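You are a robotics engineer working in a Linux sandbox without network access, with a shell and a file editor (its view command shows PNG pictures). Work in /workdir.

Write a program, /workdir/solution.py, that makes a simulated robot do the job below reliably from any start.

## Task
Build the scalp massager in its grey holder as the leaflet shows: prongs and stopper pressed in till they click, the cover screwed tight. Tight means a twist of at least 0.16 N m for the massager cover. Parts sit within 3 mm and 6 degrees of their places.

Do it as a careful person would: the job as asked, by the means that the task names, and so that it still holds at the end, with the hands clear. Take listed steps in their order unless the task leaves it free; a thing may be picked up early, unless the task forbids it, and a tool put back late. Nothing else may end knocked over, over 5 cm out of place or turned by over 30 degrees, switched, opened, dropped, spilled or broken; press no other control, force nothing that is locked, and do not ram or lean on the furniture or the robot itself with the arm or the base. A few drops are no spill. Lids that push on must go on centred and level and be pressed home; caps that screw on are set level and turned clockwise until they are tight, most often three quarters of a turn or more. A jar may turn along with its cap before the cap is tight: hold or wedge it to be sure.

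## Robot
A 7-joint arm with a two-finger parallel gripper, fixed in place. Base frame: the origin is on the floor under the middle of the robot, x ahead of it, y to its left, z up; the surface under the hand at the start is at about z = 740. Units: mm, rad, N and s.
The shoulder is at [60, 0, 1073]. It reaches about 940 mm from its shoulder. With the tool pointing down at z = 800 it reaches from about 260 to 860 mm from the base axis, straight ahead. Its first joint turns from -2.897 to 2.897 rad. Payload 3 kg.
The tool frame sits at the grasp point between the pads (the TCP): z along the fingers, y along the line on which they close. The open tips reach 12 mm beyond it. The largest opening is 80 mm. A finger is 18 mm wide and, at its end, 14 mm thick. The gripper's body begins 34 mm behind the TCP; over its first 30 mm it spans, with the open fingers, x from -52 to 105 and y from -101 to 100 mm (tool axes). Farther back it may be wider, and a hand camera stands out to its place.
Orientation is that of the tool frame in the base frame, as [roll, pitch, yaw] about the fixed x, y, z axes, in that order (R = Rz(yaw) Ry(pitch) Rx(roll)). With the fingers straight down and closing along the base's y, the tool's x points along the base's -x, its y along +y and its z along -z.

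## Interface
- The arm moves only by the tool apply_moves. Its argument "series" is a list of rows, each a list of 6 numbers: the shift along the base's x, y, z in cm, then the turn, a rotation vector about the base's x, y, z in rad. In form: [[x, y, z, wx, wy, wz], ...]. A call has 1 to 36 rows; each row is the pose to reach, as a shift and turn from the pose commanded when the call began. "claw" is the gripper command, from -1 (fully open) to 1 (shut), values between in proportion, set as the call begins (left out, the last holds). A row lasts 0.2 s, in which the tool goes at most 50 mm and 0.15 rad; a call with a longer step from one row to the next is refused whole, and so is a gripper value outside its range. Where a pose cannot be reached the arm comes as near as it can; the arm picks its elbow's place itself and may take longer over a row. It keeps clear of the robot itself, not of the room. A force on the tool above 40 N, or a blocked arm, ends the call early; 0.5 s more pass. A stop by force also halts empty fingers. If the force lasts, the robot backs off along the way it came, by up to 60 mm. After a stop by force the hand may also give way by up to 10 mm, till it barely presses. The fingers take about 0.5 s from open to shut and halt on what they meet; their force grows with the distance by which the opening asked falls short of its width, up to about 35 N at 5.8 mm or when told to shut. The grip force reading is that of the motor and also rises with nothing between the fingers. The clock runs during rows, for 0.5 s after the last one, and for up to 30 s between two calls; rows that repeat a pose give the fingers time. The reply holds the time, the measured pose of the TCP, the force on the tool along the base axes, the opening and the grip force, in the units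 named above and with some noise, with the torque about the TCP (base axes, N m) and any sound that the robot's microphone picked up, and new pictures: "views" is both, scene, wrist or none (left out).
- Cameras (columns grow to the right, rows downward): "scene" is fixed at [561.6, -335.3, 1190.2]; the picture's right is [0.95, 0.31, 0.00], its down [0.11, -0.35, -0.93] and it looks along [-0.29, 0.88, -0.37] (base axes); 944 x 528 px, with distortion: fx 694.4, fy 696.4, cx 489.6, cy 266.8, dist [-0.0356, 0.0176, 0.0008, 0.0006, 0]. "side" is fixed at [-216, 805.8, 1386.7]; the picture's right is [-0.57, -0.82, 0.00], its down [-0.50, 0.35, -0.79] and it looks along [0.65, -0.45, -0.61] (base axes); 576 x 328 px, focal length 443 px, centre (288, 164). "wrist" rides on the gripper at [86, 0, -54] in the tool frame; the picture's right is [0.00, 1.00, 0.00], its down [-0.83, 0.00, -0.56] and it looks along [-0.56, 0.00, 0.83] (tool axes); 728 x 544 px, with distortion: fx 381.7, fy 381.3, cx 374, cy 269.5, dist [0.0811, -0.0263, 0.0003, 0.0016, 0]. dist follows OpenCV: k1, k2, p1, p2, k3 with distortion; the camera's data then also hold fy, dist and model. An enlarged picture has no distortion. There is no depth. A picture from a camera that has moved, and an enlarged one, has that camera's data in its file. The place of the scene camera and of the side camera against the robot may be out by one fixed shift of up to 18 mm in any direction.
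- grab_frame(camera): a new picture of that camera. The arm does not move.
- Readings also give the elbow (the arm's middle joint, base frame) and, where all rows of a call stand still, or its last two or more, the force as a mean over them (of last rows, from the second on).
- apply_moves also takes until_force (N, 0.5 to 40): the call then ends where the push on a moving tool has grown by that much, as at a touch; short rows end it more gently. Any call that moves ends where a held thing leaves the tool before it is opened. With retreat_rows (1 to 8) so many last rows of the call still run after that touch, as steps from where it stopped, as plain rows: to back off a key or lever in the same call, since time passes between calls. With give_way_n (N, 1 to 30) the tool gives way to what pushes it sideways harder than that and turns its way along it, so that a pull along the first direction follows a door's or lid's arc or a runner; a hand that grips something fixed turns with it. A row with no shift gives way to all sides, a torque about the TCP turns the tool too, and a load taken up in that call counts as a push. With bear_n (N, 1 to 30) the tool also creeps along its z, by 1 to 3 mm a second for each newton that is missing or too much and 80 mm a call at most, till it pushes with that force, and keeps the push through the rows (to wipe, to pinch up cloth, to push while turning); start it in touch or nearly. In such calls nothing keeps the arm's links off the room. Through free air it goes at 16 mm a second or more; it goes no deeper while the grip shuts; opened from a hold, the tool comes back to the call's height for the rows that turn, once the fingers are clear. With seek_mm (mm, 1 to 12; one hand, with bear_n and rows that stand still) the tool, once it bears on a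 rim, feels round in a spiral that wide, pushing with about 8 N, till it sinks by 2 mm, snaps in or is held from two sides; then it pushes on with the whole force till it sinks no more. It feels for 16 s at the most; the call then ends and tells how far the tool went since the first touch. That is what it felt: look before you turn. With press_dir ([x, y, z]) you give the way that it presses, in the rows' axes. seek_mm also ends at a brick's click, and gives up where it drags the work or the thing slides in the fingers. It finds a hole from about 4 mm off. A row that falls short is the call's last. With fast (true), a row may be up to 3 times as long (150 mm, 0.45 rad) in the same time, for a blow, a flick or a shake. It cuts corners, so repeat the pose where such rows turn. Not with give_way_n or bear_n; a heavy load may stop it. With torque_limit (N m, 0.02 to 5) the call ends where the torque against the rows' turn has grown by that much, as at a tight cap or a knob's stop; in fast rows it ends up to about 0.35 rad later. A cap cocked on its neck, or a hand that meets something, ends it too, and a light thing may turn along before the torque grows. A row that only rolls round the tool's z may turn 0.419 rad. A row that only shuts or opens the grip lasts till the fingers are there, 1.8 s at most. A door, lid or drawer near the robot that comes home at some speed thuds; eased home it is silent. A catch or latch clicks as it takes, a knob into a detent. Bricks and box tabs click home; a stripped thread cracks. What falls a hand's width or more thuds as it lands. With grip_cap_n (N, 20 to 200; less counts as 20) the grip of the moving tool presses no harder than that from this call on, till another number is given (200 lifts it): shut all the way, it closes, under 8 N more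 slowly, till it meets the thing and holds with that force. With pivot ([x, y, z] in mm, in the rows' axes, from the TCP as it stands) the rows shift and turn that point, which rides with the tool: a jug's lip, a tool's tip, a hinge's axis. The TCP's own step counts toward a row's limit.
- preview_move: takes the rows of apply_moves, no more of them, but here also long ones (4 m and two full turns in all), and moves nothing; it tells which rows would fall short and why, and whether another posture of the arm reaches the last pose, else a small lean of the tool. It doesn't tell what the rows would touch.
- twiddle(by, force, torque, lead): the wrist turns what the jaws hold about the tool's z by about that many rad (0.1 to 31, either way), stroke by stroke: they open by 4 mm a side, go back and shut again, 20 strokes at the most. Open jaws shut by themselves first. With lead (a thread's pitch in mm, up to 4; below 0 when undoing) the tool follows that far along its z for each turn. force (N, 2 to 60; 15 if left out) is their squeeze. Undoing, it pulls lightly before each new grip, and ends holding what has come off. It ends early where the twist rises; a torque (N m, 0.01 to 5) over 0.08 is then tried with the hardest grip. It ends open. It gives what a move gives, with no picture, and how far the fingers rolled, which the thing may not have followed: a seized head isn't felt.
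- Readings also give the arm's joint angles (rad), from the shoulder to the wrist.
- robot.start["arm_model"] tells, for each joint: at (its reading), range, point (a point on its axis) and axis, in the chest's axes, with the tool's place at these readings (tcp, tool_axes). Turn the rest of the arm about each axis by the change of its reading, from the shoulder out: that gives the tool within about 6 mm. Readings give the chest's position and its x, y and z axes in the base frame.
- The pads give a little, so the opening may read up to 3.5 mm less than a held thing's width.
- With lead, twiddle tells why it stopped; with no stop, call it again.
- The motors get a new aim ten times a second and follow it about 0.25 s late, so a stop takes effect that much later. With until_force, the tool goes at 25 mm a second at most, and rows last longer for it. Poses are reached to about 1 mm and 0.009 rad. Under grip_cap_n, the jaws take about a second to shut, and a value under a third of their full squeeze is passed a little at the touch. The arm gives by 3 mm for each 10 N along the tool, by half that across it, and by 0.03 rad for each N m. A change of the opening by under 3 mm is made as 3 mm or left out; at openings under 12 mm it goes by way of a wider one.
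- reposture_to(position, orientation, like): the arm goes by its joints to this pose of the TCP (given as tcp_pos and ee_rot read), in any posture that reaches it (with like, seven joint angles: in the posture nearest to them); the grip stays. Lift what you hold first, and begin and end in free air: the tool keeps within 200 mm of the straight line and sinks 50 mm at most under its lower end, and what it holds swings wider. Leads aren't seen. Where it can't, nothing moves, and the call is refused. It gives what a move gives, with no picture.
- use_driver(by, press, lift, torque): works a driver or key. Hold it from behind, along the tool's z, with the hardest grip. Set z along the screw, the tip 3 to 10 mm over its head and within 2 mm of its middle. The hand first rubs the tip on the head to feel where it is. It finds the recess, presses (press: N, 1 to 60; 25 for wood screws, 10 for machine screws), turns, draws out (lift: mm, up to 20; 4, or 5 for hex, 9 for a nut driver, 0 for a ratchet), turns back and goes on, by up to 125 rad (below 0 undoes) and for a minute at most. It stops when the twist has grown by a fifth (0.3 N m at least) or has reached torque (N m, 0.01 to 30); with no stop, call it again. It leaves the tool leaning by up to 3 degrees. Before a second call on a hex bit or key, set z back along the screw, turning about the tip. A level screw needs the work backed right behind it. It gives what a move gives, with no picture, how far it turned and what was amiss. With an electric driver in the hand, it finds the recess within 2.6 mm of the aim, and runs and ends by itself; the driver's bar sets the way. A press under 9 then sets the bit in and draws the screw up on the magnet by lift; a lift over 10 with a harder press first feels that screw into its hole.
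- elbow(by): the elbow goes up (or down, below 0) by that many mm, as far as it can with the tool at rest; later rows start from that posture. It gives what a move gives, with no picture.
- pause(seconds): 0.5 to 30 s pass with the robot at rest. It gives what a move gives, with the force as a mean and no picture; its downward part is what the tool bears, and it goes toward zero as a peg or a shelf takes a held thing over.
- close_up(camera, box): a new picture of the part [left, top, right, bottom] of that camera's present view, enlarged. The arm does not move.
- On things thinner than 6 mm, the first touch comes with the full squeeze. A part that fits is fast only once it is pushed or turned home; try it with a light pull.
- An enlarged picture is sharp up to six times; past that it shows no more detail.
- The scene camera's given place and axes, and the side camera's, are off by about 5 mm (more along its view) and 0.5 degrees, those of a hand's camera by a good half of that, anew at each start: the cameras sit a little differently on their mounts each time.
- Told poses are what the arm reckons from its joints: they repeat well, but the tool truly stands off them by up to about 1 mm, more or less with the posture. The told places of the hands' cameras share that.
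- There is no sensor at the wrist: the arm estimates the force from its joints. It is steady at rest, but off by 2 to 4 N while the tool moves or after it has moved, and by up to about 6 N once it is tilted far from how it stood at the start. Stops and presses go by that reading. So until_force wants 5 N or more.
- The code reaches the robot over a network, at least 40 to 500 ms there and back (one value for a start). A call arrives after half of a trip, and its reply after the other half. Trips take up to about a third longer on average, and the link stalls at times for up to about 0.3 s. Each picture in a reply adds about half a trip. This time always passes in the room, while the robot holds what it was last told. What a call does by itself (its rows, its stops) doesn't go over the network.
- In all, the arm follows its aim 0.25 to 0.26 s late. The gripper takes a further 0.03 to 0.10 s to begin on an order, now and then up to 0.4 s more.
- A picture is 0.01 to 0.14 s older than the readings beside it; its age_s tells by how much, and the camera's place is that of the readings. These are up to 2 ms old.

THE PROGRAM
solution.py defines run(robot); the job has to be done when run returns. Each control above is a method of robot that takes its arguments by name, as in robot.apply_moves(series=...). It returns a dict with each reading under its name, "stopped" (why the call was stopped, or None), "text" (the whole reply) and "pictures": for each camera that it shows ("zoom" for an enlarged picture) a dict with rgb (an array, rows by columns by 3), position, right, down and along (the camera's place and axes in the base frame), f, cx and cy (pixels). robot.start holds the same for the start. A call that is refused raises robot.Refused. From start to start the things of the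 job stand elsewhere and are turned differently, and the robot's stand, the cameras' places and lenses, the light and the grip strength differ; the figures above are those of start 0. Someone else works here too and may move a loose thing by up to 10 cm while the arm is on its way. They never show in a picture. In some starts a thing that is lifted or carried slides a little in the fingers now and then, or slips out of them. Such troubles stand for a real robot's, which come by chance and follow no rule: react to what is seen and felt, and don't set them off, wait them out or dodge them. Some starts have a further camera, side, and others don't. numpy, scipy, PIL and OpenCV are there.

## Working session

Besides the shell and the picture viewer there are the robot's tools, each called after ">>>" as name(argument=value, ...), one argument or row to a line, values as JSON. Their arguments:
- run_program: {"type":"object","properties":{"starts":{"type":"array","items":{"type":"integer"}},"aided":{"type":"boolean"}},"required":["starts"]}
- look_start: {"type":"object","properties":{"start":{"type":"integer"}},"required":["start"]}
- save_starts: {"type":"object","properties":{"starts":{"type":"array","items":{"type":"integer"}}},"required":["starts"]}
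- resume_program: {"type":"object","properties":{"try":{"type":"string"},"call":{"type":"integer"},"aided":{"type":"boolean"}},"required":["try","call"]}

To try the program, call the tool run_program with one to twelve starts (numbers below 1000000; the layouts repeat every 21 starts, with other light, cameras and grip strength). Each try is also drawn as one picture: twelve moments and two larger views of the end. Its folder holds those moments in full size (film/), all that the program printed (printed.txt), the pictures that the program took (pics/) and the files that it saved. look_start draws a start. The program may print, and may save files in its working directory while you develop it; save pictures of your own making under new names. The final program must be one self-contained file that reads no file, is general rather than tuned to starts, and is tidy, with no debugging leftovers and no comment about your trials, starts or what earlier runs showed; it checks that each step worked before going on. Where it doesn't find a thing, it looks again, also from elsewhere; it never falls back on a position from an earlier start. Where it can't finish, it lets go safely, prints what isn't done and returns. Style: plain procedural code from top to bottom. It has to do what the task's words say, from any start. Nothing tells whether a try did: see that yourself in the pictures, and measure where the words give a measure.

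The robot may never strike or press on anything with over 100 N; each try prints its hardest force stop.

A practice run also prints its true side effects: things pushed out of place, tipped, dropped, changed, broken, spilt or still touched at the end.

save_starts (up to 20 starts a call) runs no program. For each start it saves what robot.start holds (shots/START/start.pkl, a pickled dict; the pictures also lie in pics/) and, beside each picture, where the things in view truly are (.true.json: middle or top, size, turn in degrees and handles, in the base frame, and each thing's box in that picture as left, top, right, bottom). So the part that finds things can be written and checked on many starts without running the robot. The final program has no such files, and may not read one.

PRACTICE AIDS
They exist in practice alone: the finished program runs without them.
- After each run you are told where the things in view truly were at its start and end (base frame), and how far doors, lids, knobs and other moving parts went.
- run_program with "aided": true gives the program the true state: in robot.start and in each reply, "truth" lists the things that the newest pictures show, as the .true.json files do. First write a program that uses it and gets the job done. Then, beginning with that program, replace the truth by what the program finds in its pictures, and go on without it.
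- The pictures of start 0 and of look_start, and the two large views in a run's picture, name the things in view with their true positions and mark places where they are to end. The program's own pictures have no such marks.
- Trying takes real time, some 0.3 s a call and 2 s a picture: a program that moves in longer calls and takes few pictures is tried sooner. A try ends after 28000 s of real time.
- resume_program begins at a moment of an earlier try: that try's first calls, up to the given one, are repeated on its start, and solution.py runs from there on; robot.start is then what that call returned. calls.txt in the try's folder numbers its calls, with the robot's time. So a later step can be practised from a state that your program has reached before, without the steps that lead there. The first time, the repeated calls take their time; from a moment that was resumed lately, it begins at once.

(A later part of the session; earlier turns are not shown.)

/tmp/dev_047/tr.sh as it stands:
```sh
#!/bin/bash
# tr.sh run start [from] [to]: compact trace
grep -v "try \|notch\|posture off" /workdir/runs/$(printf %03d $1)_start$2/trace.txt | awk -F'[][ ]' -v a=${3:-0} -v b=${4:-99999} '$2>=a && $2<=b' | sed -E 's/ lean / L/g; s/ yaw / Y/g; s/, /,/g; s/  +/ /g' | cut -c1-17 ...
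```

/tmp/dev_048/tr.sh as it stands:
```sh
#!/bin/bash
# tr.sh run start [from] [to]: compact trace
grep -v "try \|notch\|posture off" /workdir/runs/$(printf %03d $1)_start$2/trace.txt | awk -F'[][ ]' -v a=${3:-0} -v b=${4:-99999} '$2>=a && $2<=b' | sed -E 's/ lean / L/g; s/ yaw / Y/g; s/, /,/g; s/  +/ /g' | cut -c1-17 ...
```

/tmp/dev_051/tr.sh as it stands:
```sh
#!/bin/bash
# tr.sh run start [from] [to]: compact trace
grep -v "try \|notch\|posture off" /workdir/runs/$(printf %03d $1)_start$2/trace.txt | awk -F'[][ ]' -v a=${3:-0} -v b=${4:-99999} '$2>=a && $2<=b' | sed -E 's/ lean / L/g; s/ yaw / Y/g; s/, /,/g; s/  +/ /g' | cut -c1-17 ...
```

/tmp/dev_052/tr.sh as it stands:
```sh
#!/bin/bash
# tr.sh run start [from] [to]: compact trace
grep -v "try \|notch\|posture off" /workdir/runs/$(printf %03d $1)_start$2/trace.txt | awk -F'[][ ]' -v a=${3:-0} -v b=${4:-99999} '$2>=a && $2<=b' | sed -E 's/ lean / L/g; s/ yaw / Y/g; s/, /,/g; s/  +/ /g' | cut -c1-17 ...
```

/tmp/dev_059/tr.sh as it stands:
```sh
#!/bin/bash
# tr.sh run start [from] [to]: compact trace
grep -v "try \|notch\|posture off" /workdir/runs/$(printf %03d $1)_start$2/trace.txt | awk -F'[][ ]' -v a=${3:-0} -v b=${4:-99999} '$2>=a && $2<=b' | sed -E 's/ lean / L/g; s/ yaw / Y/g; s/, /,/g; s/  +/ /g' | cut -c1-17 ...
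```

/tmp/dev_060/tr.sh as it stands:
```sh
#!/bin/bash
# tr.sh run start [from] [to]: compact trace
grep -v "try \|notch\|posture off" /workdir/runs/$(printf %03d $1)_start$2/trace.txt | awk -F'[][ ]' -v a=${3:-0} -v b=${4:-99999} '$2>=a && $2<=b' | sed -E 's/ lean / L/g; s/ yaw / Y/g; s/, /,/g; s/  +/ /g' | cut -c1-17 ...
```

```bash
cd /workdir; cat dev/j_handling.py
```

```text
# ---------------------------------------------------------------- taking and putting down

# A part that stops higher than this above its seat has caught on something.
CAUGHT = {'plate': 2.5, 'prong': 3.0, 'tank': 4.0, 'cover': 3.0, 'stopper': 4.5}
HARD = 16   # a plan with a higher price than this has little room, or ends with the part still hemmed in


def grip_is(width):
    return -3.5 < arm['opening'] - width < 3.0


def distrust(part):
    """Have a part searched for anew, and be slower to believe in it at this place."""
    forget(part)
    arm['mistaken'].append(part)


def look_closely(part, plan):
    """Bring the hand to where a plan begins, and correct the place of the part by a picture from there."""
    kind = part['kind']
    set_opening(plan['opening'])
    build_roofs()
    travel(plan['joints'])
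    picture = look()
    place, quality = fit_variants(kind, part['place'], [picture], known(but=part), 6)
    dbg('  hover', kind, show(part['place']), '->', show(place), round(quality, 2))  # DEV
    if quality < CONVINCING[kind]:
        distrust(part)
        arm['failed'].append(plan['route'][-1])
        raise Trouble(f'the {kind} is no longer where it was')
    part['place'] = place
    neighbours = [thing for thing in loose() if np.linalg.norm(middle_of(thing) - middle_of(part)) < 200
                  and not near(arm['missed'], thing['kind'], thing['place'])]
    if drop_vanished(picture, neighbours):
        raise Trouble(f'something near the {kind} has moved')
    return picture


def line_up(part, plan):
    """The planned route to a part, corrected by a close look."""
    before = part['place']
    look_closely(part, plan)
    distance, angle = apart(part['place'], before)
    route = [part['place'] @ inv(before) @ tool for tool in plan['route']]
    build_roofs(but=with_contents(part))
    if distance > 10 or angle > 0.3 or hand_room(waypoints(route, 6), plan['opening']).min() == 0:
        raise Trouble(f"the way to the {part['kind']} is not as planned")
    return route


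def reach_down(over, tool, to_ground=False):
    """Go down to a pose beside or round a part, or else till the fingers just clear the ground."""
    settle(over, within=2)
    settle(raised(tool, 26), 8)
    left = feel_down(tool, 7, 2.5 * to_ground)
    dbg('  reached, left', round(left, 1), 'off', np.round(apply(inv(tool), arm['tool'][:3, 3]), 1))  # DEV
    if left > 2.5:
        arm['failed'].append(tool)
        raise Trouble('the fingers met something on their way down')
    if to_ground:
        glide(raised(arm['tool'], 0.8))


def take(part, plan, route=None, lift=HOVER):
    """Grasp a part, see how it sits in the hand, and lift it."""
    kind = part['kind']
    *_, over, tool = route or line_up(part, plan)
    reach_down(over, tool, plan['family'] == 'lengthwise')
    set_opening(0)
    dbg('  grip', arm['opening'])  # DEV
    forget(part)
    arm['handled'].add(kind)
    if not grip_is(plan['width']):
        arm['failed'].append(tool)
        set_opening(plan['opening'])
        glide(over, 8)
        raise Trouble(f'the {kind} is not between the fingers')
    place = tool @ plan['hold']
    if kind in KNOBS:
        place = arm['tool'] @ pose((0, -apply(inv(arm['tool']), place[:3, 3])[1], 0)) @ inv(arm['tool']) @ place
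    else:
        place, _ = fit(kind, place, [look()], (1.5, 1.5, 0.1, 0, 0, 3), known(), 3)
        dbg('  held', show(tool @ plan['hold']), '->', show(place), round(_, 2))  # DEV
    arm['load'] = {'kind': kind, 'hold': inv(arm['tool']) @ place, 'width': arm['opening']}
    glide(raised(tool, lift + 32 * (len(with_contents(part)) > 1)), 8)
    check_grip()


def holding():
    return arm['load'] is not None and arm['opening'] > arm['load']['width'] - 6


def check_grip():
    if not holding():
        raise Trouble(f"the {arm['load']['kind']} has slipped out of the fingers")


def seen_in_hand(picture):
    """Where the picture shows the part in the hand."""
    kind, place = carried()['kind'], carried()['place']
    if kind == 'prong':   # its distance from the camera hardly shows
        end_on = round(abs(unit(camera(picture)[:3, 3] - place[:3, 3]) @ place[:3, 2]))
        frame, spread = place, (1.5 * end_on, 1, 1.5 * (1 - end_on), 1.5, 3 * end_on, 0)
    elif kind == 'plate':
        frame, spread = arm['tool'] @ pose((0, 0, 6)), (1.5, 0.3, 1.5, 0.5, 4, 0.5)
    else:
        frame, spread = place @ pose((0, 0, KNOBS[kind][0] + 8)), (0.4, 0.5, 2, 0, 1.2, 0)
    return fit(kind, place, [picture], spread, (), 5, frame)[0]


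def check_hold(picture):
    """Allow for a small slide of the part in the hand; one that has slid far has to be taken anew."""
    check_grip()
    load = arm['load']
    if load['kind'] == 'stopper':   # in the hand's shadow it can't be told from its background
        return
    place = seen_in_hand(picture)
    quality = agreement(load['kind'], place, [picture], least=0.2)
    dbg('  in hand', show(arm['tool'] @ load['hold']), '->', show(place), round(quality, 2))  # DEV
    slid = apart(place, carried()['place'])[1] > 0.14 if quality > 0.45 else load['kind'] not in KNOBS
    if quality > 0.45:
        load['hold'] = inv(arm['tool']) @ place
    if slid:
        raise Trouble(f"the {load['kind']} has slid in the fingers")


def carried():
    return {'kind': arm['load']['kind'], 'place': arm['tool'] @ arm['load']['hold'], 'set': False}


def let_go(opening):
    """Open the hand and lift it off. Gives the part that it held."""
    part = carried()
    set_opening(opening)
    arm['load'] = None
    world['things'].append(part)
    glide(raised(arm['tool'], HOVER), 10)
    return part


def park():
    """Take the part in the hand away from the table's edge, and put it down on a free place."""
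    load = arm['load']
    build_roofs()
    inland = cell_points(2)[cv2.erode(world['table'], round_kernel(40)) > 0]
    draw_near(inland[np.linalg.norm(inland - middle_of(carried()), axis=1).argmin()])
    plan = plan_parking(load['kind'], load['hold'], load['width'], arm['tool'][:3, 3])
    if plan is None:
        raise Trouble(f"there is no free place for the {load['kind']}")
    travel(plan['joints'], load)
    check_grip()
    tool = plan['route'][-1]
    left = feel_down(tool, 6, 2)
    dbg('  parked', show(plan['place']), 'left', round(left, 1))  # DEV
    check_grip()
    if left > 15:
        arm['failed'].append(tool)
        raise Trouble('the place that seemed free is not')
    part = let_go(plan['opening'])
    part['place'] = flat(*(part['place'] - plan['place'])[:2, 3], 0) @ plan['place']


def bring_nearer(part, plan, way):
    take(part, plan, lift=SKIM)
    glide(pose(way) @ arm['tool'], 5, until_force=8)
    check_grip()
    feel_down(raised(arm['tool'], -SKIM), 6, 1)
    let_go(plan['opening'])


def shove(prong, plan):
    _, over, start, end = line_up(prong, plan)
    reach_down(over, start, plan['by tip'])
    way = (end - start)[:3, 3]
    forget(prong)
    arm['failed'].append(end)
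    glide(pose(way) @ arm['tool'], 3, until_force=8)
    glide(pose(2 * UP - 3 * unit(way)) @ arm['tool'])
    glide(raised(arm['tool'], HOVER), 10)


def cheapest(parts, planner):
    """The best plan that a planner has for any of these parts: price, part and plan."""
    plans = [(price(plan), part, plan) for part, plan in zip(parts, map(planner, parts)) if plan]
    return min(plans, key=lambda found: found[0], default=(np.inf, None, None))


def plan_loosening(parts):
    """The easiest way to get one of these parts into the open, by lifting or pushing it: price, part and plan."""
    lift = cheapest(parts, plan_grasp)
    if lift[0] <= 9:
        return lift
    push = cheapest([part for part in parts if part['kind'] == 'prong'], plan_shove)
    return push if push[0] < lift[0] + 2 else lift


def hinders(thing, parts, cost):
    """Whether one of the parts would be clearly easier to get at than for this cost if the thing were gone."""
    if not any(0 < np.linalg.norm(middle_of(thing) - middle_of(part)) < 160 for part in parts):
        return False
    things = known()
    forget(thing)
    eased = plan_loosening(parts)[0] < cost - 4
    world['things'] = things
    return eased


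def loosen(parts):
    """Get one of these parts into the open, or else make room round them. Tells whether anything could be done."""
    cost, part, plan = plan_loosening(parts)
    if cost > HARD:
        in_the_way = [thing for thing in loose('tank', 'cover', 'plate') if hinders(thing, parts, cost)]
        aside = cheapest(in_the_way, plan_grasp)
        cost, part, plan = aside if aside[1] else (cost, part, plan)
    if plan is None:
        return False
    if 'by tip' in plan:
        dbg('shove', show(part['place']), plan['by tip'], plan['grade'], round(cost, 1), (plan['route'][-1] - plan['route'][-2])[:3, 3].round(), '=>', show(plan['outcome']))  # DEV
        shove(part, plan)
    else:
        dbg('move aside', part['kind'], show(part['place']), plan['family'], plan['grade'], plan['opening'], round(cost, 1))  # DEV
        take(part, plan)
        park()
    return True


def fetch(kind, seat):
    """Take a loose part of this kind in such a way that it can go to its seat."""
    for _ in range(8):
        review()
        _, part, plan = cheapest(loose(kind), lambda each: plan_grasp(each, seat))
        if plan is None:
            if not loosen(loose(kind)):
                break
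        elif (way := plan_nearing(part, plan)) is not None:
            dbg('nearer', kind, show(part['place']), plan['family'], way.round())  # DEV
            bring_nearer(part, plan, way)
        else:
            dbg('fetch', kind, show(part['place']), plan['family'], plan['grade'], plan['opening'])  # DEV
            return take(part, plan)
    for part in loose(kind):   # it may have been seen wrongly
        distrust(part)
    raise Trouble(f'the {kind} cannot be taken where it lies')


def plan_into_bore(prong):
    """The fingers fit into the holder's bore only in its very middle, and barely open."""
    middle = apply(known('holder')[0]['place'], (0, 0, 6.5))
    tools = [reaching(middle, bearing(prong['place'][:3, 2]) + yaw) for yaw in (0, 180)]
    build_roofs(but=[prong, known('holder')[0]])
    routes = [[viewpoint(tool, 75), raised(tool, 75), tool] for tool in tools]
    plan = choose([{'route': route, 'opening': 16, 'cost': 0} for route in routes])
    if plan is None:
        raise Trouble('the hand cannot get into the holder')
    return plan


def roll_to_middle(prong, tool):
    """Roll a prong in the bore toward its middle under the shut fingertips; it goes half as far as they do."""
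    along, aside, _ = apply(inv(tool), prong['place'][:3, 3])
    x = along - np.clip(along, -6, 6)
    limit = np.sqrt(34.5 ** 2 - (abs(x) + 9.5) ** 2) - 22
    start = np.clip(1.6 * aside, -limit, limit)
    stroke = min(2.4 * abs(aside), limit + abs(start), 2 * (13 + abs(start) - abs(aside)))
    top = raised(tool @ pose((x, start, 0)), 12.6)
    set_opening(0)
    reach_down(raised(top, 55), top, True)
    glide(raised(arm['tool'] @ pose((0, -np.sign(aside) * stroke, 0)), -2), 2, until_force=12)
    glide(raised(arm['tool'], 55), 8)
    prong['place'] = pose(-np.sign(aside) * stroke / 2 * tool[:3, 1]) @ prong['place']


def fish_out(prong):
    """Take a prong out of the holder's bore."""
    holder = known('holder')[0]
    for _ in range(10):
        plan = plan_into_bore(prong)
        picture = look_closely(prong, plan)
        refit(holder, picture, spread=(1, 1, 0, 0, 0, 0))
        plan = plan_into_bore(prong)
        tool = plan['route'][-1]
        _, aside, along = apply(inv(prong['place']), tool[:3, 3])
        width = 14.2 if along > -9.5 else 9.6
        dbg('  bore', round(aside, 1), round(along, 1))  # DEV
        if abs(aside) + width / 2 < 8.5:
            hold = inv(tool) @ pose(aside * prong['place'][:3, 1]) @ prong['place']
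            take(prong, {**plan, 'hold': hold, 'width': 11.2, 'family': 'bore'}, plan['route'], 75)
            return park()
        roll_to_middle(prong, tool)
    raise Trouble('the prong in the holder cannot be got to its middle')


def draw_near(point, distance=0):
    """Carry the load low over the table toward a point, as far as the way is free, so that a fall does little harm."""
    way = (point - middle_of(carried())) * (1, 1, 0)
    way = unit(way) * max(0, np.linalg.norm(way) - distance)
    steps = waypoints([arm['tool'], pose(way) @ arm['tool']], 10)
    joints, good = solve(steps, np.tile(arm['joints'], (len(steps), 1)), 20)
    good &= (hand_room(steps, arm['opening'], arm['load']) >= 3) & arm_clear(joints) & (joint_room(joints) > 0.1)
    count = np.cumprod(good).sum()
    if count > 2:
        glide(steps[count - 1])
        check_grip()


def carry_to(seat):
    """Carry the load to where the camera sees its seat. Gives the picture and the load's turn on the seat."""
    load = arm['load']
    build_roofs()
    draw_near(seat[:3, 3], 120)
    build_roofs(but=known('tank') * (load['kind'] == 'cover'))
    plan = plan_delivery(load['kind'], load['hold'], seat)
    if plan is None:
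        raise Trouble(f"the {load['kind']} cannot be brought to its place as it is held")
    build_roofs()
    travel(plan['joints'], load)
    picture = look()
    check_hold(picture)
    return picture, turn('z', plan['yaw'])


def ring_of(radius, count=6):
    return [radius * heading(360 * k / count) for k in range(count)]


def lower_into(seat, asides, beyond=4.0):
    """Lower the load into its seat; where it catches, try again a little to the side."""
    kind = arm['load']['kind']
    above, peek = LEAD_IN[kind]
    tool = seat @ inv(arm['load']['hold'])
    settle(raised(tool, peek), within=2)
    for aside in [np.zeros(3)] + asides:
        aim = pose(aside) @ tool
        settle(raised(aim, above), 10)
        left = feel_down(aim, 6, beyond, 1)
        dbg('  lowered', kind, np.round(aside, 1), 'left', round(left, 1))  # DEV
        check_grip()
        if left < CAUGHT[kind]:
            return
        if left > above - 3:
            break
        glide(raised(arm['tool'], above - left), 8)
    raise Trouble(f'the {kind} does not go into its place')
```

```bash
cd /workdir; cat dev/i_grasps.py
```

```text
# ---------------------------------------------------------------- ways to take and to bring the parts

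HOVER = 45.0
SKIM = 4.0     # a lift that just clears the table
COLLAR = 2.5   # where the fingers take a prong by its collar, along its axis

# Round parts: the lowest height of the fingers on them, and their width there.
KNOBS = {'tank': (51.0, 21.2), 'cover': (52.5, 43.2), 'stopper': (3.5, 20.9)}

# How far above its seat a part is carried in, and how far above it the camera has a look first.
LEAD_IN = {'plate': (14, 46), 'prong': (20, 58), 'tank': (26, 42), 'cover': (72, 72), 'stopper': (16, 24)}


def reaching(point, yaw, tilt=0, roll=0, depth=0.0):
    """A tool pose in which the fingers pass a point by depth."""
    lowest = 12 * np.cos(np.radians(tilt)) + 9 * abs(np.sin(np.radians(tilt)))
    return hand_down(point, yaw, 0, roll) @ pose((0, 0, depth - lowest)) @ turn('y', tilt)


def viewpoint(tool, height):
    """A pose above this one and drawn back, so that the camera looks down on what lies under it."""
    tilt = np.degrees(np.arcsin(tool[2, 0]))
    back = np.clip(55 + 1.9 * tilt, -30, 65) * heading(bearing(tool[:3, 0]) + 180)
    return pose(back + UP * height) @ tool


def grasp(tool, held, opening, width, cost, family, final=True):
    """An option for taking a part, which then has the pose held.

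    The grasps of a family hold it alike. Only a final one may serve to build it in.
    """
    return {'route': [raised(tool, HOVER), tool], 'hold': inv(tool) @ held, 'opening': round(opening),
            'width': width, 'cost': cost, 'family': family, 'final': final}


def knob_grasps(kind, place):
    """Grasps of a round part by its top, whether it stands or lies; an overturned stopper is taken from its foot."""
    ledge, width = KNOBS[kind]
    flip = flat(0, 0, 13.9) @ turn('y', 180) if lean(place) > 135 else np.eye(4)
    tilts, found = (0, 15, -15, 30, -30, 42, -42, 54, -54, 64, -64), []
    for yaw, tilt, slack in itertools.product(range(0, 360, 15), tilts, (22, 10)):
        held = place @ turn('z', yaw)
        tool = held @ flip @ reaching((0, 0, ledge), 0, tilt)
        slant = 180 - lean(tool)
        if slant < 62 and abs(tool[2, 1]) < 0.13 and lowest_corner(tool, width + slack) > TABLE + 1:
            found.append(grasp(tool, held, width + slack, width, max(slant, abs(tilt)) / 8 + 20 / slack, tilt))
            found[-1]['route'].insert(0, viewpoint(tool, HOVER))
    return found


def plate_grasps(place):
    """The plate is taken by one of its ears."""
    found = []
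    for ear, camera_out, tilt, opening in itertools.product((0, 180), (0, 180), (0, 15, -15, 30, -30), (28, 21)):
        tool = reaching(apply(place @ turn('z', ear), (-52.5, 0, 7.5)), bearing(place[:3, 0]) + ear + camera_out, tilt)
        cost = abs(tilt) / 8 + camera_out / 60 + 2 * (opening < 28)
        found.append(grasp(tool, place, opening, 12, cost, (camera_out, tilt)))
    return found


def prong_grasps(place):
    """Grasps across a lying prong: square to it, or askew so that the closing fingers turn it into line.

    It can be set upright if it is taken by its collar, with the fingers leaning toward its tip.
    """
    spots = [(COLLAR, 0, 25), (COLLAR, 0, 20), (15.5, 0, 23), (15.5, 0, 17), (-11, 0, 22), (-11, 0, 17), (-18, 0, 16)]
    spots += [(z, side * skew, opening) for side in (1, -1)
              for z, skew, opening in ((15.5, 12, 27), (COLLAR, 15, 29), (-11, 15, 25))]
    slants, found = (-54, -42, -28, -14, 0, 12, 24, 32, 38, 44, 54), []
    for z, skew, opening in spots:
        point = apply(place, (0, 0, z))
        held = flat(*point, skew) @ pose(-point) @ place
        if skew and margins_kept(apply(raised(held, 2.5), skin('prong')[None, ::5]))[0] == 0:
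            continue
        for side, slant, roll in itertools.product((1, -1), slants, (0, 6, -6)):
            for depth in (7, 5.5, 4.3, 3.2):
                upright = z == COLLAR and slant >= 24 and skew == 0 and depth > 4
                tool = reaching(point, bearing(-side * held[:3, 2]), side * slant, roll, depth)
                cost = (abs(slant - 38) / 6 if upright else abs(slant) / 12) + abs(roll) / 4 + abs(skew) / 9
                cost += 0.7 * (7 - depth) + 2 * (opening < 21) + (z != COLLAR)
                if 1 < lowest_corner(tool, opening) - TABLE < (3 if skew else 12):
                    found.append(grasp(tool, held, opening, 11.2, cost, (side, slant), upright))
    return found


def lengthwise_grasps(place):
    """Grasps from the head to the tip of a prong that lies close along something."""
    tipward, tip, found = bearing(-place[:3, 2]), apply(place, (0, 0, -30)), []
    for side, tilt, slope, offset, opening in itertools.product((1, -1), (0, 6, -6), (0, 5, 10), (0, 4, -4), (62, 57)):
        middle = np.array([*apply(place, (0, 0, -8))[:2], tip[2] + 22 * np.tan(np.radians(slope))])
        tool = reaching(middle + offset * heading(tipward + 90), tipward + 90 * side, tilt, -side * slope, 1.8)
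        cost = 5 + abs(tilt) / 2 + slope / 3 + abs(offset) / 3 + 2 * (opening < 60)
        if lowest_corner(tool, opening) > TABLE + 0.5:
            found.append(grasp(tool, place, opening, 49, cost, 'lengthwise', False))
    return found


def lowest_corner(tool, opening):
    return apply(tool, [(x, side * (opening / 2 + 13), 12) for x in (-9, 9) for side in (-1, 1)])[:, 2].min()


def grasps(kind, place):
    if kind == 'prong':
        return prong_grasps(place) + lengthwise_grasps(place)
    return plate_grasps(place) if kind == 'plate' else knob_grasps(kind, place)


def plan_delivery(kind, hold, seat):
    """The best way to bring a part that is held like this to its seat, by way of a look at the seat."""
    above, peek = LEAD_IN[kind]
    options = []
    for yaw in (0, 180) if kind == 'plate' else range(0, 360, 15):
        tool = seat @ turn('z', yaw) @ inv(hold)
        route = [viewpoint(tool, peek), raised(tool, peek), raised(tool, above), tool]
        options.append({'route': route, 'opening': round(RELEASE[kind]), 'cost': 0, 'yaw': yaw})
    return choose(options)


RELEASE = {'plate': 24, 'prong': 22, 'tank': 34, 'cover': 58, 'stopper': 34}   # the opening that lets a part go


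def with_contents(part):
    """A part, and the tank if that is inside it."""
    return [part] + [tank for tank in known('tank', but=part) if np.linalg.norm(middle_of(tank) - middle_of(part)) < 30]


def in_sight(part, options):
    """Those options from whose first pose the camera can see most of the part."""
    if part['kind'] != 'prong' or not options:
        return options
    eyes = apply(np.array([option['route'][0] for option in options]), CAMERA_IN_TOOL)[:, None]
    spots = apply(part['place'], [(0, 0, z) for z in (-20, -5, 10)]) + 3 * UP
    free = [margins_kept(spot + np.linspace(0, 1, 40)[:, None] * (eyes - spot)) > 0 for spot in spots]
    return list(itertools.compress(options, np.sum(free, 0) >= 2))


def plan_grasp(part, seat=None):
    """The best grasp of a part with which it can go straight to its seat or, given none, to a free place."""
    kind = part['kind']
    build_roofs(but=with_contents(part))
    options = in_sight(part, [option for option in grasps(kind, part['place']) if option['final'] or seat is None])
    while True:
        best = choose(options)
        if best is None:
            return None
        hold = best['hold']
        if seat is None:
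            build_roofs()
            onward = plan_parking(kind, hold, best['width'], part['place'][:3, 3])
        else:
            build_roofs(but=[part] + known('tank') * (kind == 'cover'))
            onward = plan_delivery(kind, hold, seat)
        if onward:
            return best
        options = [option for option in options if option['family'] != best['family']]
        build_roofs(but=with_contents(part))


def open_ground():
    """For each cell of the table's map: how far it is from things and from the edge, and how awkward to reach."""
    free = (world['roofs'][::2, ::2, 0] < TABLE) * world['table'] * world['area']
    far = np.interp(from_shoulder(), (0, 480, 660, 780, 1000), (480, 0, 0, 120, 1400))
    return 2 * cv2.distanceTransform(free, cv2.DIST_L2, 5), far


def plan_nearing(part, plan):
    """A tall part that stands so far out that it is held aslant would be flung if it slipped.

    Gives the way along which it can first be skimmed nearer over free ground, or None.
    """
    if part['kind'] not in ('tank', 'cover') or plan['family'] == 0 or lean(part['place']) > 10:
        return None
    build_roofs(but=[part])
    (room, far), foot, tool = open_ground(), part['place'][:3, 3], raised(plan['route'][-1], SKIM)
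    options = []
    for yaw in range(0, 360, 15):
        for shift in np.arange(10, 200, 10)[:, None] * heading(yaw):
            cell, end = cells(foot + shift, 2), pose(shift) @ tool
            if room[cell] < 48:
                break
            if far[cell] < far[cells(foot, 2)] - 130:
                options.append({'route': [tool, end, raised(end, HOVER)], 'opening': plan['opening'],
                                'cost': far[cell] / 25 + max(0, 70 - room[cell]) / 5})
    best = choose(options, least=2)
    return best and (best['route'][1] - tool)[:3, 3]


def ease(place):
    """The grade of the room for the plainest grasps of a prong."""
    tools = [reaching(apply(place, (0, 0, z)), bearing(place[:3, 2]) + yaw, tilt, depth=5.5)
             for z in (COLLAR, 15.5, -11) for yaw in (0, 180) for tilt in (0, 20, -20)]
    return (hand_room(np.array(tools), 23) * [within_reach(tool) for tool in tools]).max()


def shoved(place, z, way):
    """Where a prong comes to lie as its end at z is pushed along a heading: pairs of a length and a pose.

    Pushed nearly along its axis it falls into line, and otherwise it swings round, unless something guides it.
    """
    spine, step, found = [(0, 0, along) for along in range(-30, 17, 3)], 5 * heading(way), []
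    for length in range(5, 105, 5):
        end, angle = apply(place, (0, 0, z)), (way - bearing(-z * place[:3, 2]) + 180) % 360 - 180
        swing = np.sign(angle) * np.interp(abs(angle), (0, 14, 24, 48, 90, 135, 180), (0, 7, 0, -9, -12, -11, 0))
        guesses = [flat(*(end + step), yaw) @ pose(-end) @ place for yaw in (swing, 0)]
        free = [guess for guess in guesses if margins_kept(apply(raised(guess, -1.5), spine)[None])[0]]
        if not free or (abs(angle) > 72 and length > 35):
            break
        place = free[0]
        found.append((length, lie_down(place)))
    return found[2::3]


def pushers(place, z, way, length):
    """Options for pushing a prong's end at z along a heading, with an edge of the shut fingers."""
    frame = flat(*apply(place, (0, 0, z)), way)
    body, found = apply(inv(frame) @ place, skin('prong')[::3]), []
    leans = itertools.product((0, 8, 15, 22, 30, -10), range(-24, 25, 8))
    for (ahead, side), yaw, shift, under in itertools.product(leans, range(0, 360, 90), (0, 1, -1), (4.5, 2)):
        depth, width = (14, 9) if yaw % 180 else (9, 14)
        aside = shift * (width - 4)
        before = body[np.abs(body[:, 1] - aside) < width + 3 + abs(side) / 5]
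        gap = 4 + (np.tan(np.radians(max(ahead, 0))) * (before[:, 2] + under) - before[:, 0]).max()
        edge = frame @ pose((-gap, 0, -under)) @ turn('y', ahead) @ turn('x', side)
        start = edge @ hand_down((-depth, aside, 12), yaw)
        if lowest_corner(start, 0) > TABLE + 0.4 and gap < 22:
            view = viewpoint(pose(apply(place, (0, 0, -8)), start[:3, :3]), 70)
            route = [view, raised(start, HOVER), start, pose((gap + length - 4) * heading(way)) @ start]
            cost = (abs(ahead) + abs(side)) / 15 + abs(shift) + (under < 3)
            found.append({'route': route, 'opening': 0, 'cost': cost, 'by tip': z < 0})
    return found


def plan_shove(prong):
    """The best way to push a prong out into the open by one of its ends."""
    build_roofs(but=[prong])
    room, far = open_ground()
    inland = cv2.erode(world['table'] * world['area'], round_kernel(20))
    outcomes = []
    pushes = [(12, angle) for angle in range(0, 360, 12)]
    pushes += [(-28, angle) for angle in (0, 10, -10)]   # a more slanting push on the tip would fling it
    for z, angle in pushes:
        way = bearing(prong['place'][:3, 2]) + angle
        for length, place in shoved(prong['place'], z, way):
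            cell = cells(apply(place, (0, 0, -8)), 2)
            cost = length / 40 + 1.6 * (5 - ease(place)) + max(0, 50 - room[cell]) / 12 + far[cell] / 45 + 3 * (z < 0)
            outcomes += [(cost, z, way, length, place)] * int(inland[cell])
    best = None
    for cost, z, way, length, place in sorted(outcomes, key=lambda outcome: outcome[0]):
        if best and cost + 3 > price(best):
            break
        options = in_sight(prong, pushers(prong['place'], z, way, length))
        plan = choose([{**option, 'cost': cost + option['cost']} for option in options])
        if plan and (best is None or price(plan) < price(best)) and ease(place) < 3:
            plan['cost'] += 6 * (choose(grasps('prong', place)) is None)   # that may be a dead end
        if plan and (best is None or price(plan) < price(best)):
            best = plan
            best['outcome'] = place  # DEV
    return best


def free_spots(kind, close_to, count=8):
    """Places on the table that have room for a part and are easy to reach; a tall one keeps out of the way."""
    (room, far), grid = open_ground(), cell_points(2)
    worth = np.minimum(room, 75) - 0.08 * np.linalg.norm(grid - close_to, axis=2) - 0.3 * far
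    worth[room < (45 if kind in ('prong', 'stopper') else 62)] = -np.inf
    for thing in known('prong', 'holder') * (kind in ('tank', 'cover')):
        worth -= np.maximum(0, 170 - np.linalg.norm(grid - thing['place'][:3, 3], axis=2))
    spots = []
    while len(spots) < count and worth.max() > -np.inf:
        spots.append(grid[np.unravel_index(worth.argmax(), worth.shape)])
        worth[np.linalg.norm(grid - spots[-1], axis=2) < 45] = -np.inf
    return spots


def parking_poses(kind, hold, width):
    """The poses over the table in which the hand can let go of a part, the best first."""
    rests = [way[0] for way, support, _ in RESTING[kind] if support is None]
    if kind == 'stopper':   # overturned, it is let go so far tilted that it falls on its side
        rests[2] = flat(0, 0, 16) @ turn('y', 128)
    rests = [rest @ turn('z', spin) for rest in rests for spin in (0, 180)]
    tools = [raised(rest, TABLE) @ inv(hold) for rest in rests]
    body = hand_skin(0)[1]
    return [rest for rest, tool in zip(rests, tools)
            if lowest_corner(tool, width) > TABLE - 4 and apply(tool, body)[:, 2].min() > TABLE + 4]


def plan_parking(kind, hold, width, close_to):
    """Where to put a held part down so that it is easy to take again; a prong, if possible, by a slanting grasp."""
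    options, spots, rests = [], enumerate(free_spots(kind, close_to)), enumerate(parking_poses(kind, hold, width))
    for (rank, spot), (choice, rest), yaw in itertools.product(spots, rests, range(0, 360, 30)):
        place = flat(*spot, yaw) @ rest
        tool = place @ inv(hold)
        slanting = [reaching(apply(place, (0, 0, 14)), yaw + 180, 38, depth=7)] * (kind == 'prong')
        for makeshift, again in enumerate(slanting + [tool]):
            room = hand_room(again[None], 24)[0]
            if room >= 3 - 2 * (kind == 'stopper'):
                options.append({'route': [raised(tool, HOVER), tool], 'opening': round(width + 12), 'place': place,
                                'again': again, 'cost': rank / 2 + 6 * choice + 20 * makeshift + 5 - room})
    while True:
        best = choose(options)
        if best is None or choose([grasp(best['again'], best['place'], 24, 0, 0, None)]):
            return best
        options = [option for option in options if option['again'] is not best['again']]
```

```bash
cd /workdir; dev/tr.sh 60 180; cat runs/060_start180/printed.txt | tail; ls runs/060_start180 runs/060_start180/film
```

```text
[9 p2] mount [1.74,-2.09,3.38,0.07,0.12,0.03] [0.0,0.0,0.0]
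[26 p9] mount [1.56,-1.41,4.22,0.22,0.15,0.03] [-0.1,-0.2,-0.2,0.1,0.2,0.2]
[28 p10] shove [617.1,578.3,747.0] L83.1 Y-161.3 False 1 23.2 [-31. 28. 0.] => [593.7,588.5,747.0] L83.1 Y150.9
[33 p11] hover prong [617.1,578.3,747.0] L83.1 Y-161.3 -> [617.0,578.7,747.0] L83.1 Y-161.2 0.93
[39 p11] reached,left -0.2 off [-0.2 0.4 0.2]
[45 p12] move aside cover [739.3,528.0,740.4] L0.0 Y-0.5 30 5 65 4.7
[48 p13] hover cover [739.3,528.0,740.4] L0.0 Y-0.5 -> [739.1,528.4,740.0] L0.0 Y1.8 0.84
[54 p13] reached,left 0.1 off [ 0.1 0.5 -0. ]
[55 p13] grip 43.2
[56 p13] TROUBLE clear_holder the cover has slipped out of the fingers
[57 p13] STOP stopped in row 1: the held thing left the tool; the commanded pose is [2. 0. 0.] op 0.0 [739. 529. 853.]
[58 p13] SOUND ['heard: thud']
[60 p14] vanished prong [781. 428. 747.] 66 66 0.0
[104 p34] TROUBLE clear_holder not to be seen: prong
[151 p55] TROUBLE clear_holder not to be seen: prong
[198 p76] TROUBLE clear_holder not to be seen: prong
[246 p97] TROUBLE clear_holder not to be seen: prong
[293 p118] TROUBLE clear_holder not to be seen: prong
[340 p139] TROUBLE clear_holder not to be seen: prong
clear holder: the cover has slipped out of the fingers
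clear holder: not to be seen: prong
clear holder: not to be seen: prong
clear holder: not to be seen: prong
clear holder: not to be seen: prong
clear holder: not to be seen: prong
clear holder: not to be seen: prong
Not done: the plate is not in the holder; not all prongs are in; the tank is not on; the cover is not screwed tight; the stopper is not in; 0 of the 6 clicks were heard.
cpu 673 140 pics 341 calls 0 clicks
runs/060_start180:
calls.txt
film
film.png
pics
printed.txt
solution.py
state.pkl
trace.txt

runs/060_start180/film:
00_0s.png
01_27s.png
02_110s.png
03_167s.png
04_210s.png
05_274s.png
06_406s.png
07_508s.png
08_635s.png
09_796s.png
10_1098s.png
11_1261s.png
```

```bash
cd /workdir; cat dev/f_room.py dev/g_motion.py
```

```text
# ---------------------------------------------------------------- keeping clear of things

MARGINS = np.array([0.8, 2, 3.5, 5, 8, 12, 18])
TALLEST = 1010.0     # nothing on the table stands higher than the leaflet
MAST = (-160, 160)   # the post on the robot's own stand


def build_roofs(but=()):
    """Height maps of everything except these things, grown by each of the margins."""
    heights = world['clutter'].copy()
    for thing in known():
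        if not any(thing is other for other in but):
            points = apply(thing['place'], skin(thing['kind']))
            np.maximum.at(heights, cells(points, 1), points[:, 2].astype(np.float32))
    roofs, grown = [], 0
    for margin in MARGINS:
        heights = cv2.dilate(heights, round_kernel(round(margin) - grown))
        grown = round(margin)
        roofs.append(heights + np.float32(margin))
    world['roofs'] = np.dstack(roofs)


def margins_kept(points):
    """For each of a stack of point sets, how many of the margins all its points keep."""
    if 'roofs' not in world:
        return (points[..., 2].min(-1)[:, None] > TALLEST + MARGINS).sum(1)
    return (points[..., 2:] > world['roofs'][cells(points, 1)]).all(1).sum(1)


@cache
def hand_skin(opening):
    """Points on the fingers, including the room that they close through, and on the rest of the hand."""
    gap = box((-9.5, 9.5), (-opening / 2, opening / 2), (11.9, 12))
    return box_skin(fingers(opening) + [gap], 3.0), box_skin(HAND_BODY, 9.0)


def hand_room(tools, opening, load=None):
    """A grade for the room round the hand and its load at each tool pose: 0 collides, 5 is ample."""
    tips, body = hand_skin(round(opening))
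    if load is not None:
        tips = np.r_[tips, apply(load['hold'], skin(load['kind'])[::23])]
    grades = []
    for some in np.array_split(tools, len(tools) // 100 + 1):
        bulk = apply(some, body)
        over_table = (bulk[..., 2].min(1)[:, None] > TABLE + MARGINS).sum(1)
        grades.append(np.minimum(margins_kept(apply(some, tips)), np.minimum(margins_kept(bulk), over_table) - 2))
    return np.clip(np.concatenate(grades), 0, 5)


BALL = unit(np.array([p for p in itertools.product((-2, -1, 0, 1, 2), repeat=3) if max(np.abs(p)) == 2], float))


def arm_clear(joints, from_mast=135):
    """Whether the arm, taken as a row of balls, keeps off the mast, the table and the things on it."""
    points, axes, tools = forward(joints)
    elbow, wrist = points[:, 3], points[:, 4]
    balls = [(apply(tools, (0, 0, -190)), 52), (wrist + 50 * axes[:, 5], 52), (wrist - 50 * axes[:, 5], 52)]
    balls += [(wrist + share * (elbow - wrist), 55 + 30 * share) for share in (0, 0.2, 0.4, 0.6, 0.8, 1)]
    surface = np.concatenate([middle[:, None] + radius * BALL for middle, radius in balls], 1)
    off_mast = np.linalg.norm(points[:, 2:, :2] - MAST, axis=2).min(1) > from_mast
    return (margins_kept(surface) >= 6) & (surface[..., 2].min(1) > TABLE + 10) & off_mast


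def postures(route):
    """Postures at the first of these tool poses from which the arm can follow them all, the nearest first."""
    joints, good = solve(route[-1], seed_postures(route[-1]), 40, relax=True)
    for target in route[::-1]:
        joints = joints[good]
        if len(joints) == 0:
            return joints
        joints, good = solve(target, joints, 6)
        good &= (joint_room(joints) > 0.08) & (np.abs(joints[:, 2]) < 1.6) & arm_clear(joints, 155)
    for refused in arm['refused']:
        good &= np.abs(joints - refused).max(1) > 0.25
    return np.array(sorted(joints[good], key=effort))


def effort(joints):
    """What a posture costs: the way there, and nearness to the joints' ends."""
    way = np.abs(joints - arm['joints']) @ (1, 1, 1, 1, 0.7, 0.7, 0.35)
    return way + abs(joints[2]) + 0.5 * abs(joints[4]) + 8 * max(0, 0.35 - joint_room(joints))


def choose(options, least=1):
    """The best of the options that is clear and within reach, with its posture; or None.

    An option holds a cost, the fingers' opening, and a route: tool poses joined by straight moves.
    """
    options = [{**option, 'cost': option['cost'] + 5 * times_failed(option['route'][-1])}
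               for option in options if within_reach(option['route'][-1])]
    options.sort(key=lambda option: option['cost'])
    best, bound = None, np.inf
    for batch in (options[k:k + 120] for k in range(0, len(options), 120)):
        if batch[0]['cost'] >= bound:
            break
        for opening in {option['opening'] for option in batch}:
            some = [option for option in batch if option['opening'] == opening]
            for option, grade in zip(some, hand_room(np.array([option['route'][-1] for option in some]), opening)):
                option['grade'] = grade
        for option in sorted((option for option in batch if option['grade'] >= least), key=price):
            if price(option) >= bound:
                break
            option['grade'] = hand_room(waypoints(option['route'], 6), option['opening']).min()
            found = postures(waypoints(option['route'], 45)) if option['grade'] >= least else []
            if len(found) and price(option) + 0.4 * effort(found[0]) < bound:
                best, bound = {**option, 'joints': found[0]}, price(option) + 0.4 * effort(found[0])
    return best


def price(option):
    return option['cost'] + (9, 6, 3.5, 2, 1, 0)[option['grade']]


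def times_failed(tool):
    return sum(np.abs((tool - other) * (30, 30, 30, 1)).max() < 7 for other in arm['failed'])


def within_reach(tool):
    return np.linalg.norm(apply(tool, (0, 0, -207)) - arm['points'][0]) < 806


def waypoints(route, spacing):
    found = [route[0][None]]
    for start, end in zip(route, route[1:]):
        distance, angle = apart(start, end)
        count = int(max(distance, 120 * angle) / spacing) + 1
        found.append(between(start, end, np.arange(1, count + 1) / count))
    return np.concatenate(found)


def lifted(joints, height):
    """A posture like this one with the hand at least so high, drawn in where the arm is far out."""
    tool = forward(joints[None])[2][0]
    target = raised(tool, max(0, height - tool[2, 3]))
    inward = -heading(bearing(tool[:3, 3] - arm['points'][0]))
    for pull in (0, 30, 70, 120):
        found, good = solve(pose(pull * inward) @ target, joints[None], 20)
        if good[0] and joint_room(found[0]) > 0.05:
            return found[0]
    return joints


def joint_path(goal, load):
    """Postures on a clear way to the goal, as low as the things in between allow."""
    ends = np.array([arm['joints'], goal])
    first, last = hand_room(forward(ends)[2], arm['opening'], load)
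    heights = sorted([0, 830, 870, 910, 960, 1020, 1090, forward(goal[None])[2][0, 2, 3]])
    for ample, height in itertools.product((4, 2), heights):
        path = np.array([ends[0], lifted(ends[0], height), lifted(goal, height), goal])
        counts = [int(np.abs(b - a).max() / 0.03) + 2 for a, b in zip(path, path[1:])]
        steps = np.concatenate([np.linspace(a, b, count) for a, b, count in zip(path, path[1:], counts)])
        gain = np.arange(len(steps)) // (4 if ample == 4 else 8)
        wanted = np.minimum(ample, np.minimum(first + gain, last + gain[::-1]))
        if (hand_room(forward(steps)[2], arm['opening'], load) >= wanted).all() and arm_clear(steps)[gain > 1].all():
            return path
    arm['refused'].append(goal)
    raise Trouble('there is no clear way for the arm')


# ---------------------------------------------------------------- moving

def note(reply):
    arm['tool'] = pose(reply['tcp_pos'], Rotation.from_euler('xyz', reply['ee_rot']).as_matrix())
    arm['joints'], arm['opening'] = np.array(reply['joint angles']), reply['opening']
    heard = [line for line in reply['text'].splitlines() if line.startswith('heard')]
    arm['clicks'] += sum('snap' in line or 'click' in line for line in heard)
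    return reply


def stay(rows=1, **options):
    return note(arm['robot'].apply_moves(series=[[0.0] * 6] * rows, **options))


def look():
    return develop(stay(views='wrist')['pictures']['wrist'])


def set_opening(width):
    """The gripper skips small changes, so these go by way of a wider opening."""
    for step in (8, 0) if 0.7 < abs(width - arm['opening']) < 4 < width else (0,):
        stay(2, claw=float(np.clip(1 - (width + step) / 40, -1, 1)))


def glide(target, stride=25.0, **options):
    """Move in a straight line, by stride mm a row. Tells whether a force ended the move."""
    if apart(arm['tool'], target)[1] > 0.1:
        stride = min(stride, 17)
    steps = waypoints([arm['tool'], target], stride)[1:]
    for batch in np.array_split(steps, len(steps) // 36 + 1):
        shifts = (batch[:, :3, 3] - arm['tool'][:3, 3]) / 10
        turns = Rotation.from_matrix(batch[:, :3, :3] @ arm['tool'][:3, :3].T).as_rotvec()
        if note(arm['robot'].apply_moves(series=np.c_[shifts, turns].tolist(), **options))['stopped']:
            return True
    return False


def settle(target, stride=25.0, within=0.45):
    """Move through free air to a pose, and correct what is left."""
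    for attempt in range(6):
        if glide(target, stride):
            raise Trouble('the hand was stopped on its way')
        distance, angle = apart(arm['tool'], target)
        if max(distance, 70 * angle) < (within if attempt < 2 else 2.0):
            return
    raise Trouble('the hand did not get to its place')


def feel_down(target, force, beyond=0.0, stride=2):
    """Go down to a pose, or so far beyond it, till the push has grown by force. Gives the height left."""
    if arm['tool'][2, 3] < target[2, 3] + 15 or not glide(raised(target, 11), 2.5 * stride, until_force=force):
        glide(raised(target, -beyond), stride, until_force=force)
    return arm['tool'][2, 3] - target[2, 3]


def swing_to(joints):
    """One stretch by the joints. Tells whether the arm took the posture that was asked for."""
    tool = forward(joints[None])[2][0]
    angles = Rotation.from_matrix(tool[:3, :3]).as_euler('xyz').tolist()
    try:
        reply = arm['robot'].reposture_to(position=tool[:3, 3].tolist(), orientation=angles, like=joints.tolist())
    except arm['robot'].Refused:
        dbg('   REFUSED', sys.exc_info()[1], show(arm['tool']), '->', show(tool), arm['joints'].round(2), joints.round(2))  # DEV
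        return False
    if note(reply)['stopped']:
        raise Trouble(f"the arm was stopped on its way: {reply['stopped'].split(';')[0]}")
    if np.abs(arm['joints'] - joints).max() > 0.15: dbg('   posture off', (arm['joints'] - joints).round(2), joints.round(2)) # DEV
    return np.abs(arm['joints'] - joints).max() < 0.2


def travel(goal, load=None):
    """Go by the joints to a posture, in short stretches along a clear way."""
    for stretch in (0.6, 0.3):
        path, stops = joint_path(goal, load), []
        for start, end in zip(path, path[1:]):
            count = int(np.ceil((np.abs(end - start) / (1, 1, 1, 1, 2, 2, 3)).max() / stretch - 0.01))
            stops += list(np.linspace(start, end, count + 1)[1:])
        if all(map(swing_to, stops)):
            return
    arm['refused'].append(goal)
    raise Trouble('the arm does not take the posture that is needed')


def rise(height):
    """Lift the hand straight up to a height, drawing it in where the arm is far out."""
    if arm['tool'][2, 3] < height - 2:
        glide(forward(lifted(arm['joints'], height)[None])[2][0], 35)


def view_from_above(point, height):
    """A picture of a point on the table, from as nearly overhead as the arm can get."""
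    outward = bearing(point - arm['points'][0])
    options = []
    for yaw, slant in itertools.product(range(-180, 180, 30), (0, 12, 24, 36)):
        eye = [*point[:2], TABLE] + height * (UP - np.tan(np.radians(slant)) * heading(outward))
        aim = Rotation.from_rotvec(-slant * heading(outward + 90), degrees=True).as_matrix()
        tool = pose(eye, aim) @ hand_down((0, 0, 0), outward + yaw, 34) @ pose(-CAMERA_IN_TOOL)
        options.append({'cost': slant / 5, 'opening': round(arm['opening']), 'route': [tool]})
    best = choose(options, least=4)
    if best is None:
        raise Trouble('no place to look from')
    travel(best['joints'])
    return look()
```

View /workdir/runs/060_start180/film.png

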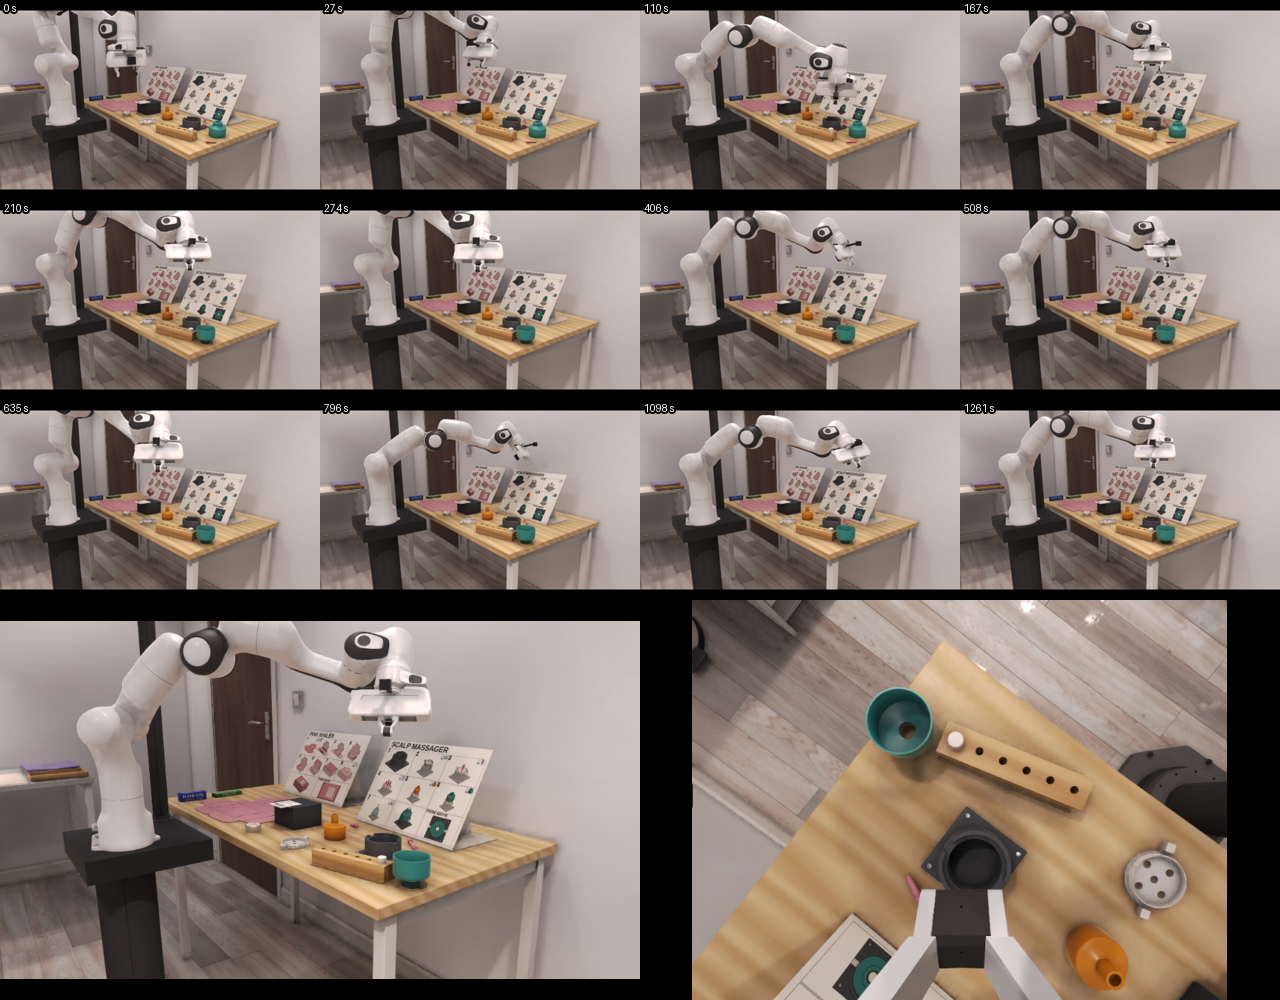

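```bash
cd /workdir; cat runs/060_start180/calls.txt | sed -n 40,62p | cut -c1-260; ls runs/060_start180/pics | head -40
```

```text
40 126.6 s apply_moves
41 127.6 s apply_moves
42 129.5 s apply_moves
43 132.0 s reposture_to
44 134.3 s reposture_to
45 135.3 s apply_moves
46 167.1 s apply_moves
47 169.4 s reposture_to
48 170.4 s apply_moves
49 172.3 s apply_moves
50 173.7 s apply_moves
51 174.8 s apply_moves
52 175.8 s apply_moves
53 177.3 s apply_moves
54 179.3 s apply_moves
55 180.7 s apply_moves
56 182.8 s apply_moves
57 183.4 s apply_moves
58 184.8 s apply_moves
59 187.3 s reposture_to
60 188.4 s apply_moves
61 192.5 s reposture_to
62 193.6 s apply_moves
000_scene.json
000_scene.png
000_side.json
000_side.png
000_wrist.json
000_wrist.png
004_wrist.json
004_wrist.png
007_wrist.json
007_wrist.png
011_wrist.json
011_wrist.png
014_wrist.json
014_wrist.png
016_wrist.json
016_wrist.png
019_wrist.json
019_wrist.png
021_wrist.json
021_wrist.png
024_wrist.json
024_wrist.png
028_wrist.json
028_wrist.png
033_wrist.json
033_wrist.png
036_wrist.json
036_wrist.png
043_wrist.json
043_wrist.png
058_wrist.json
058_wrist.png
062_wrist.json
062_wrist.png
076_wrist.json
076_wrist.png
078_wrist.json
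078_wrist.png
081_wrist.json
081_wrist.png
```

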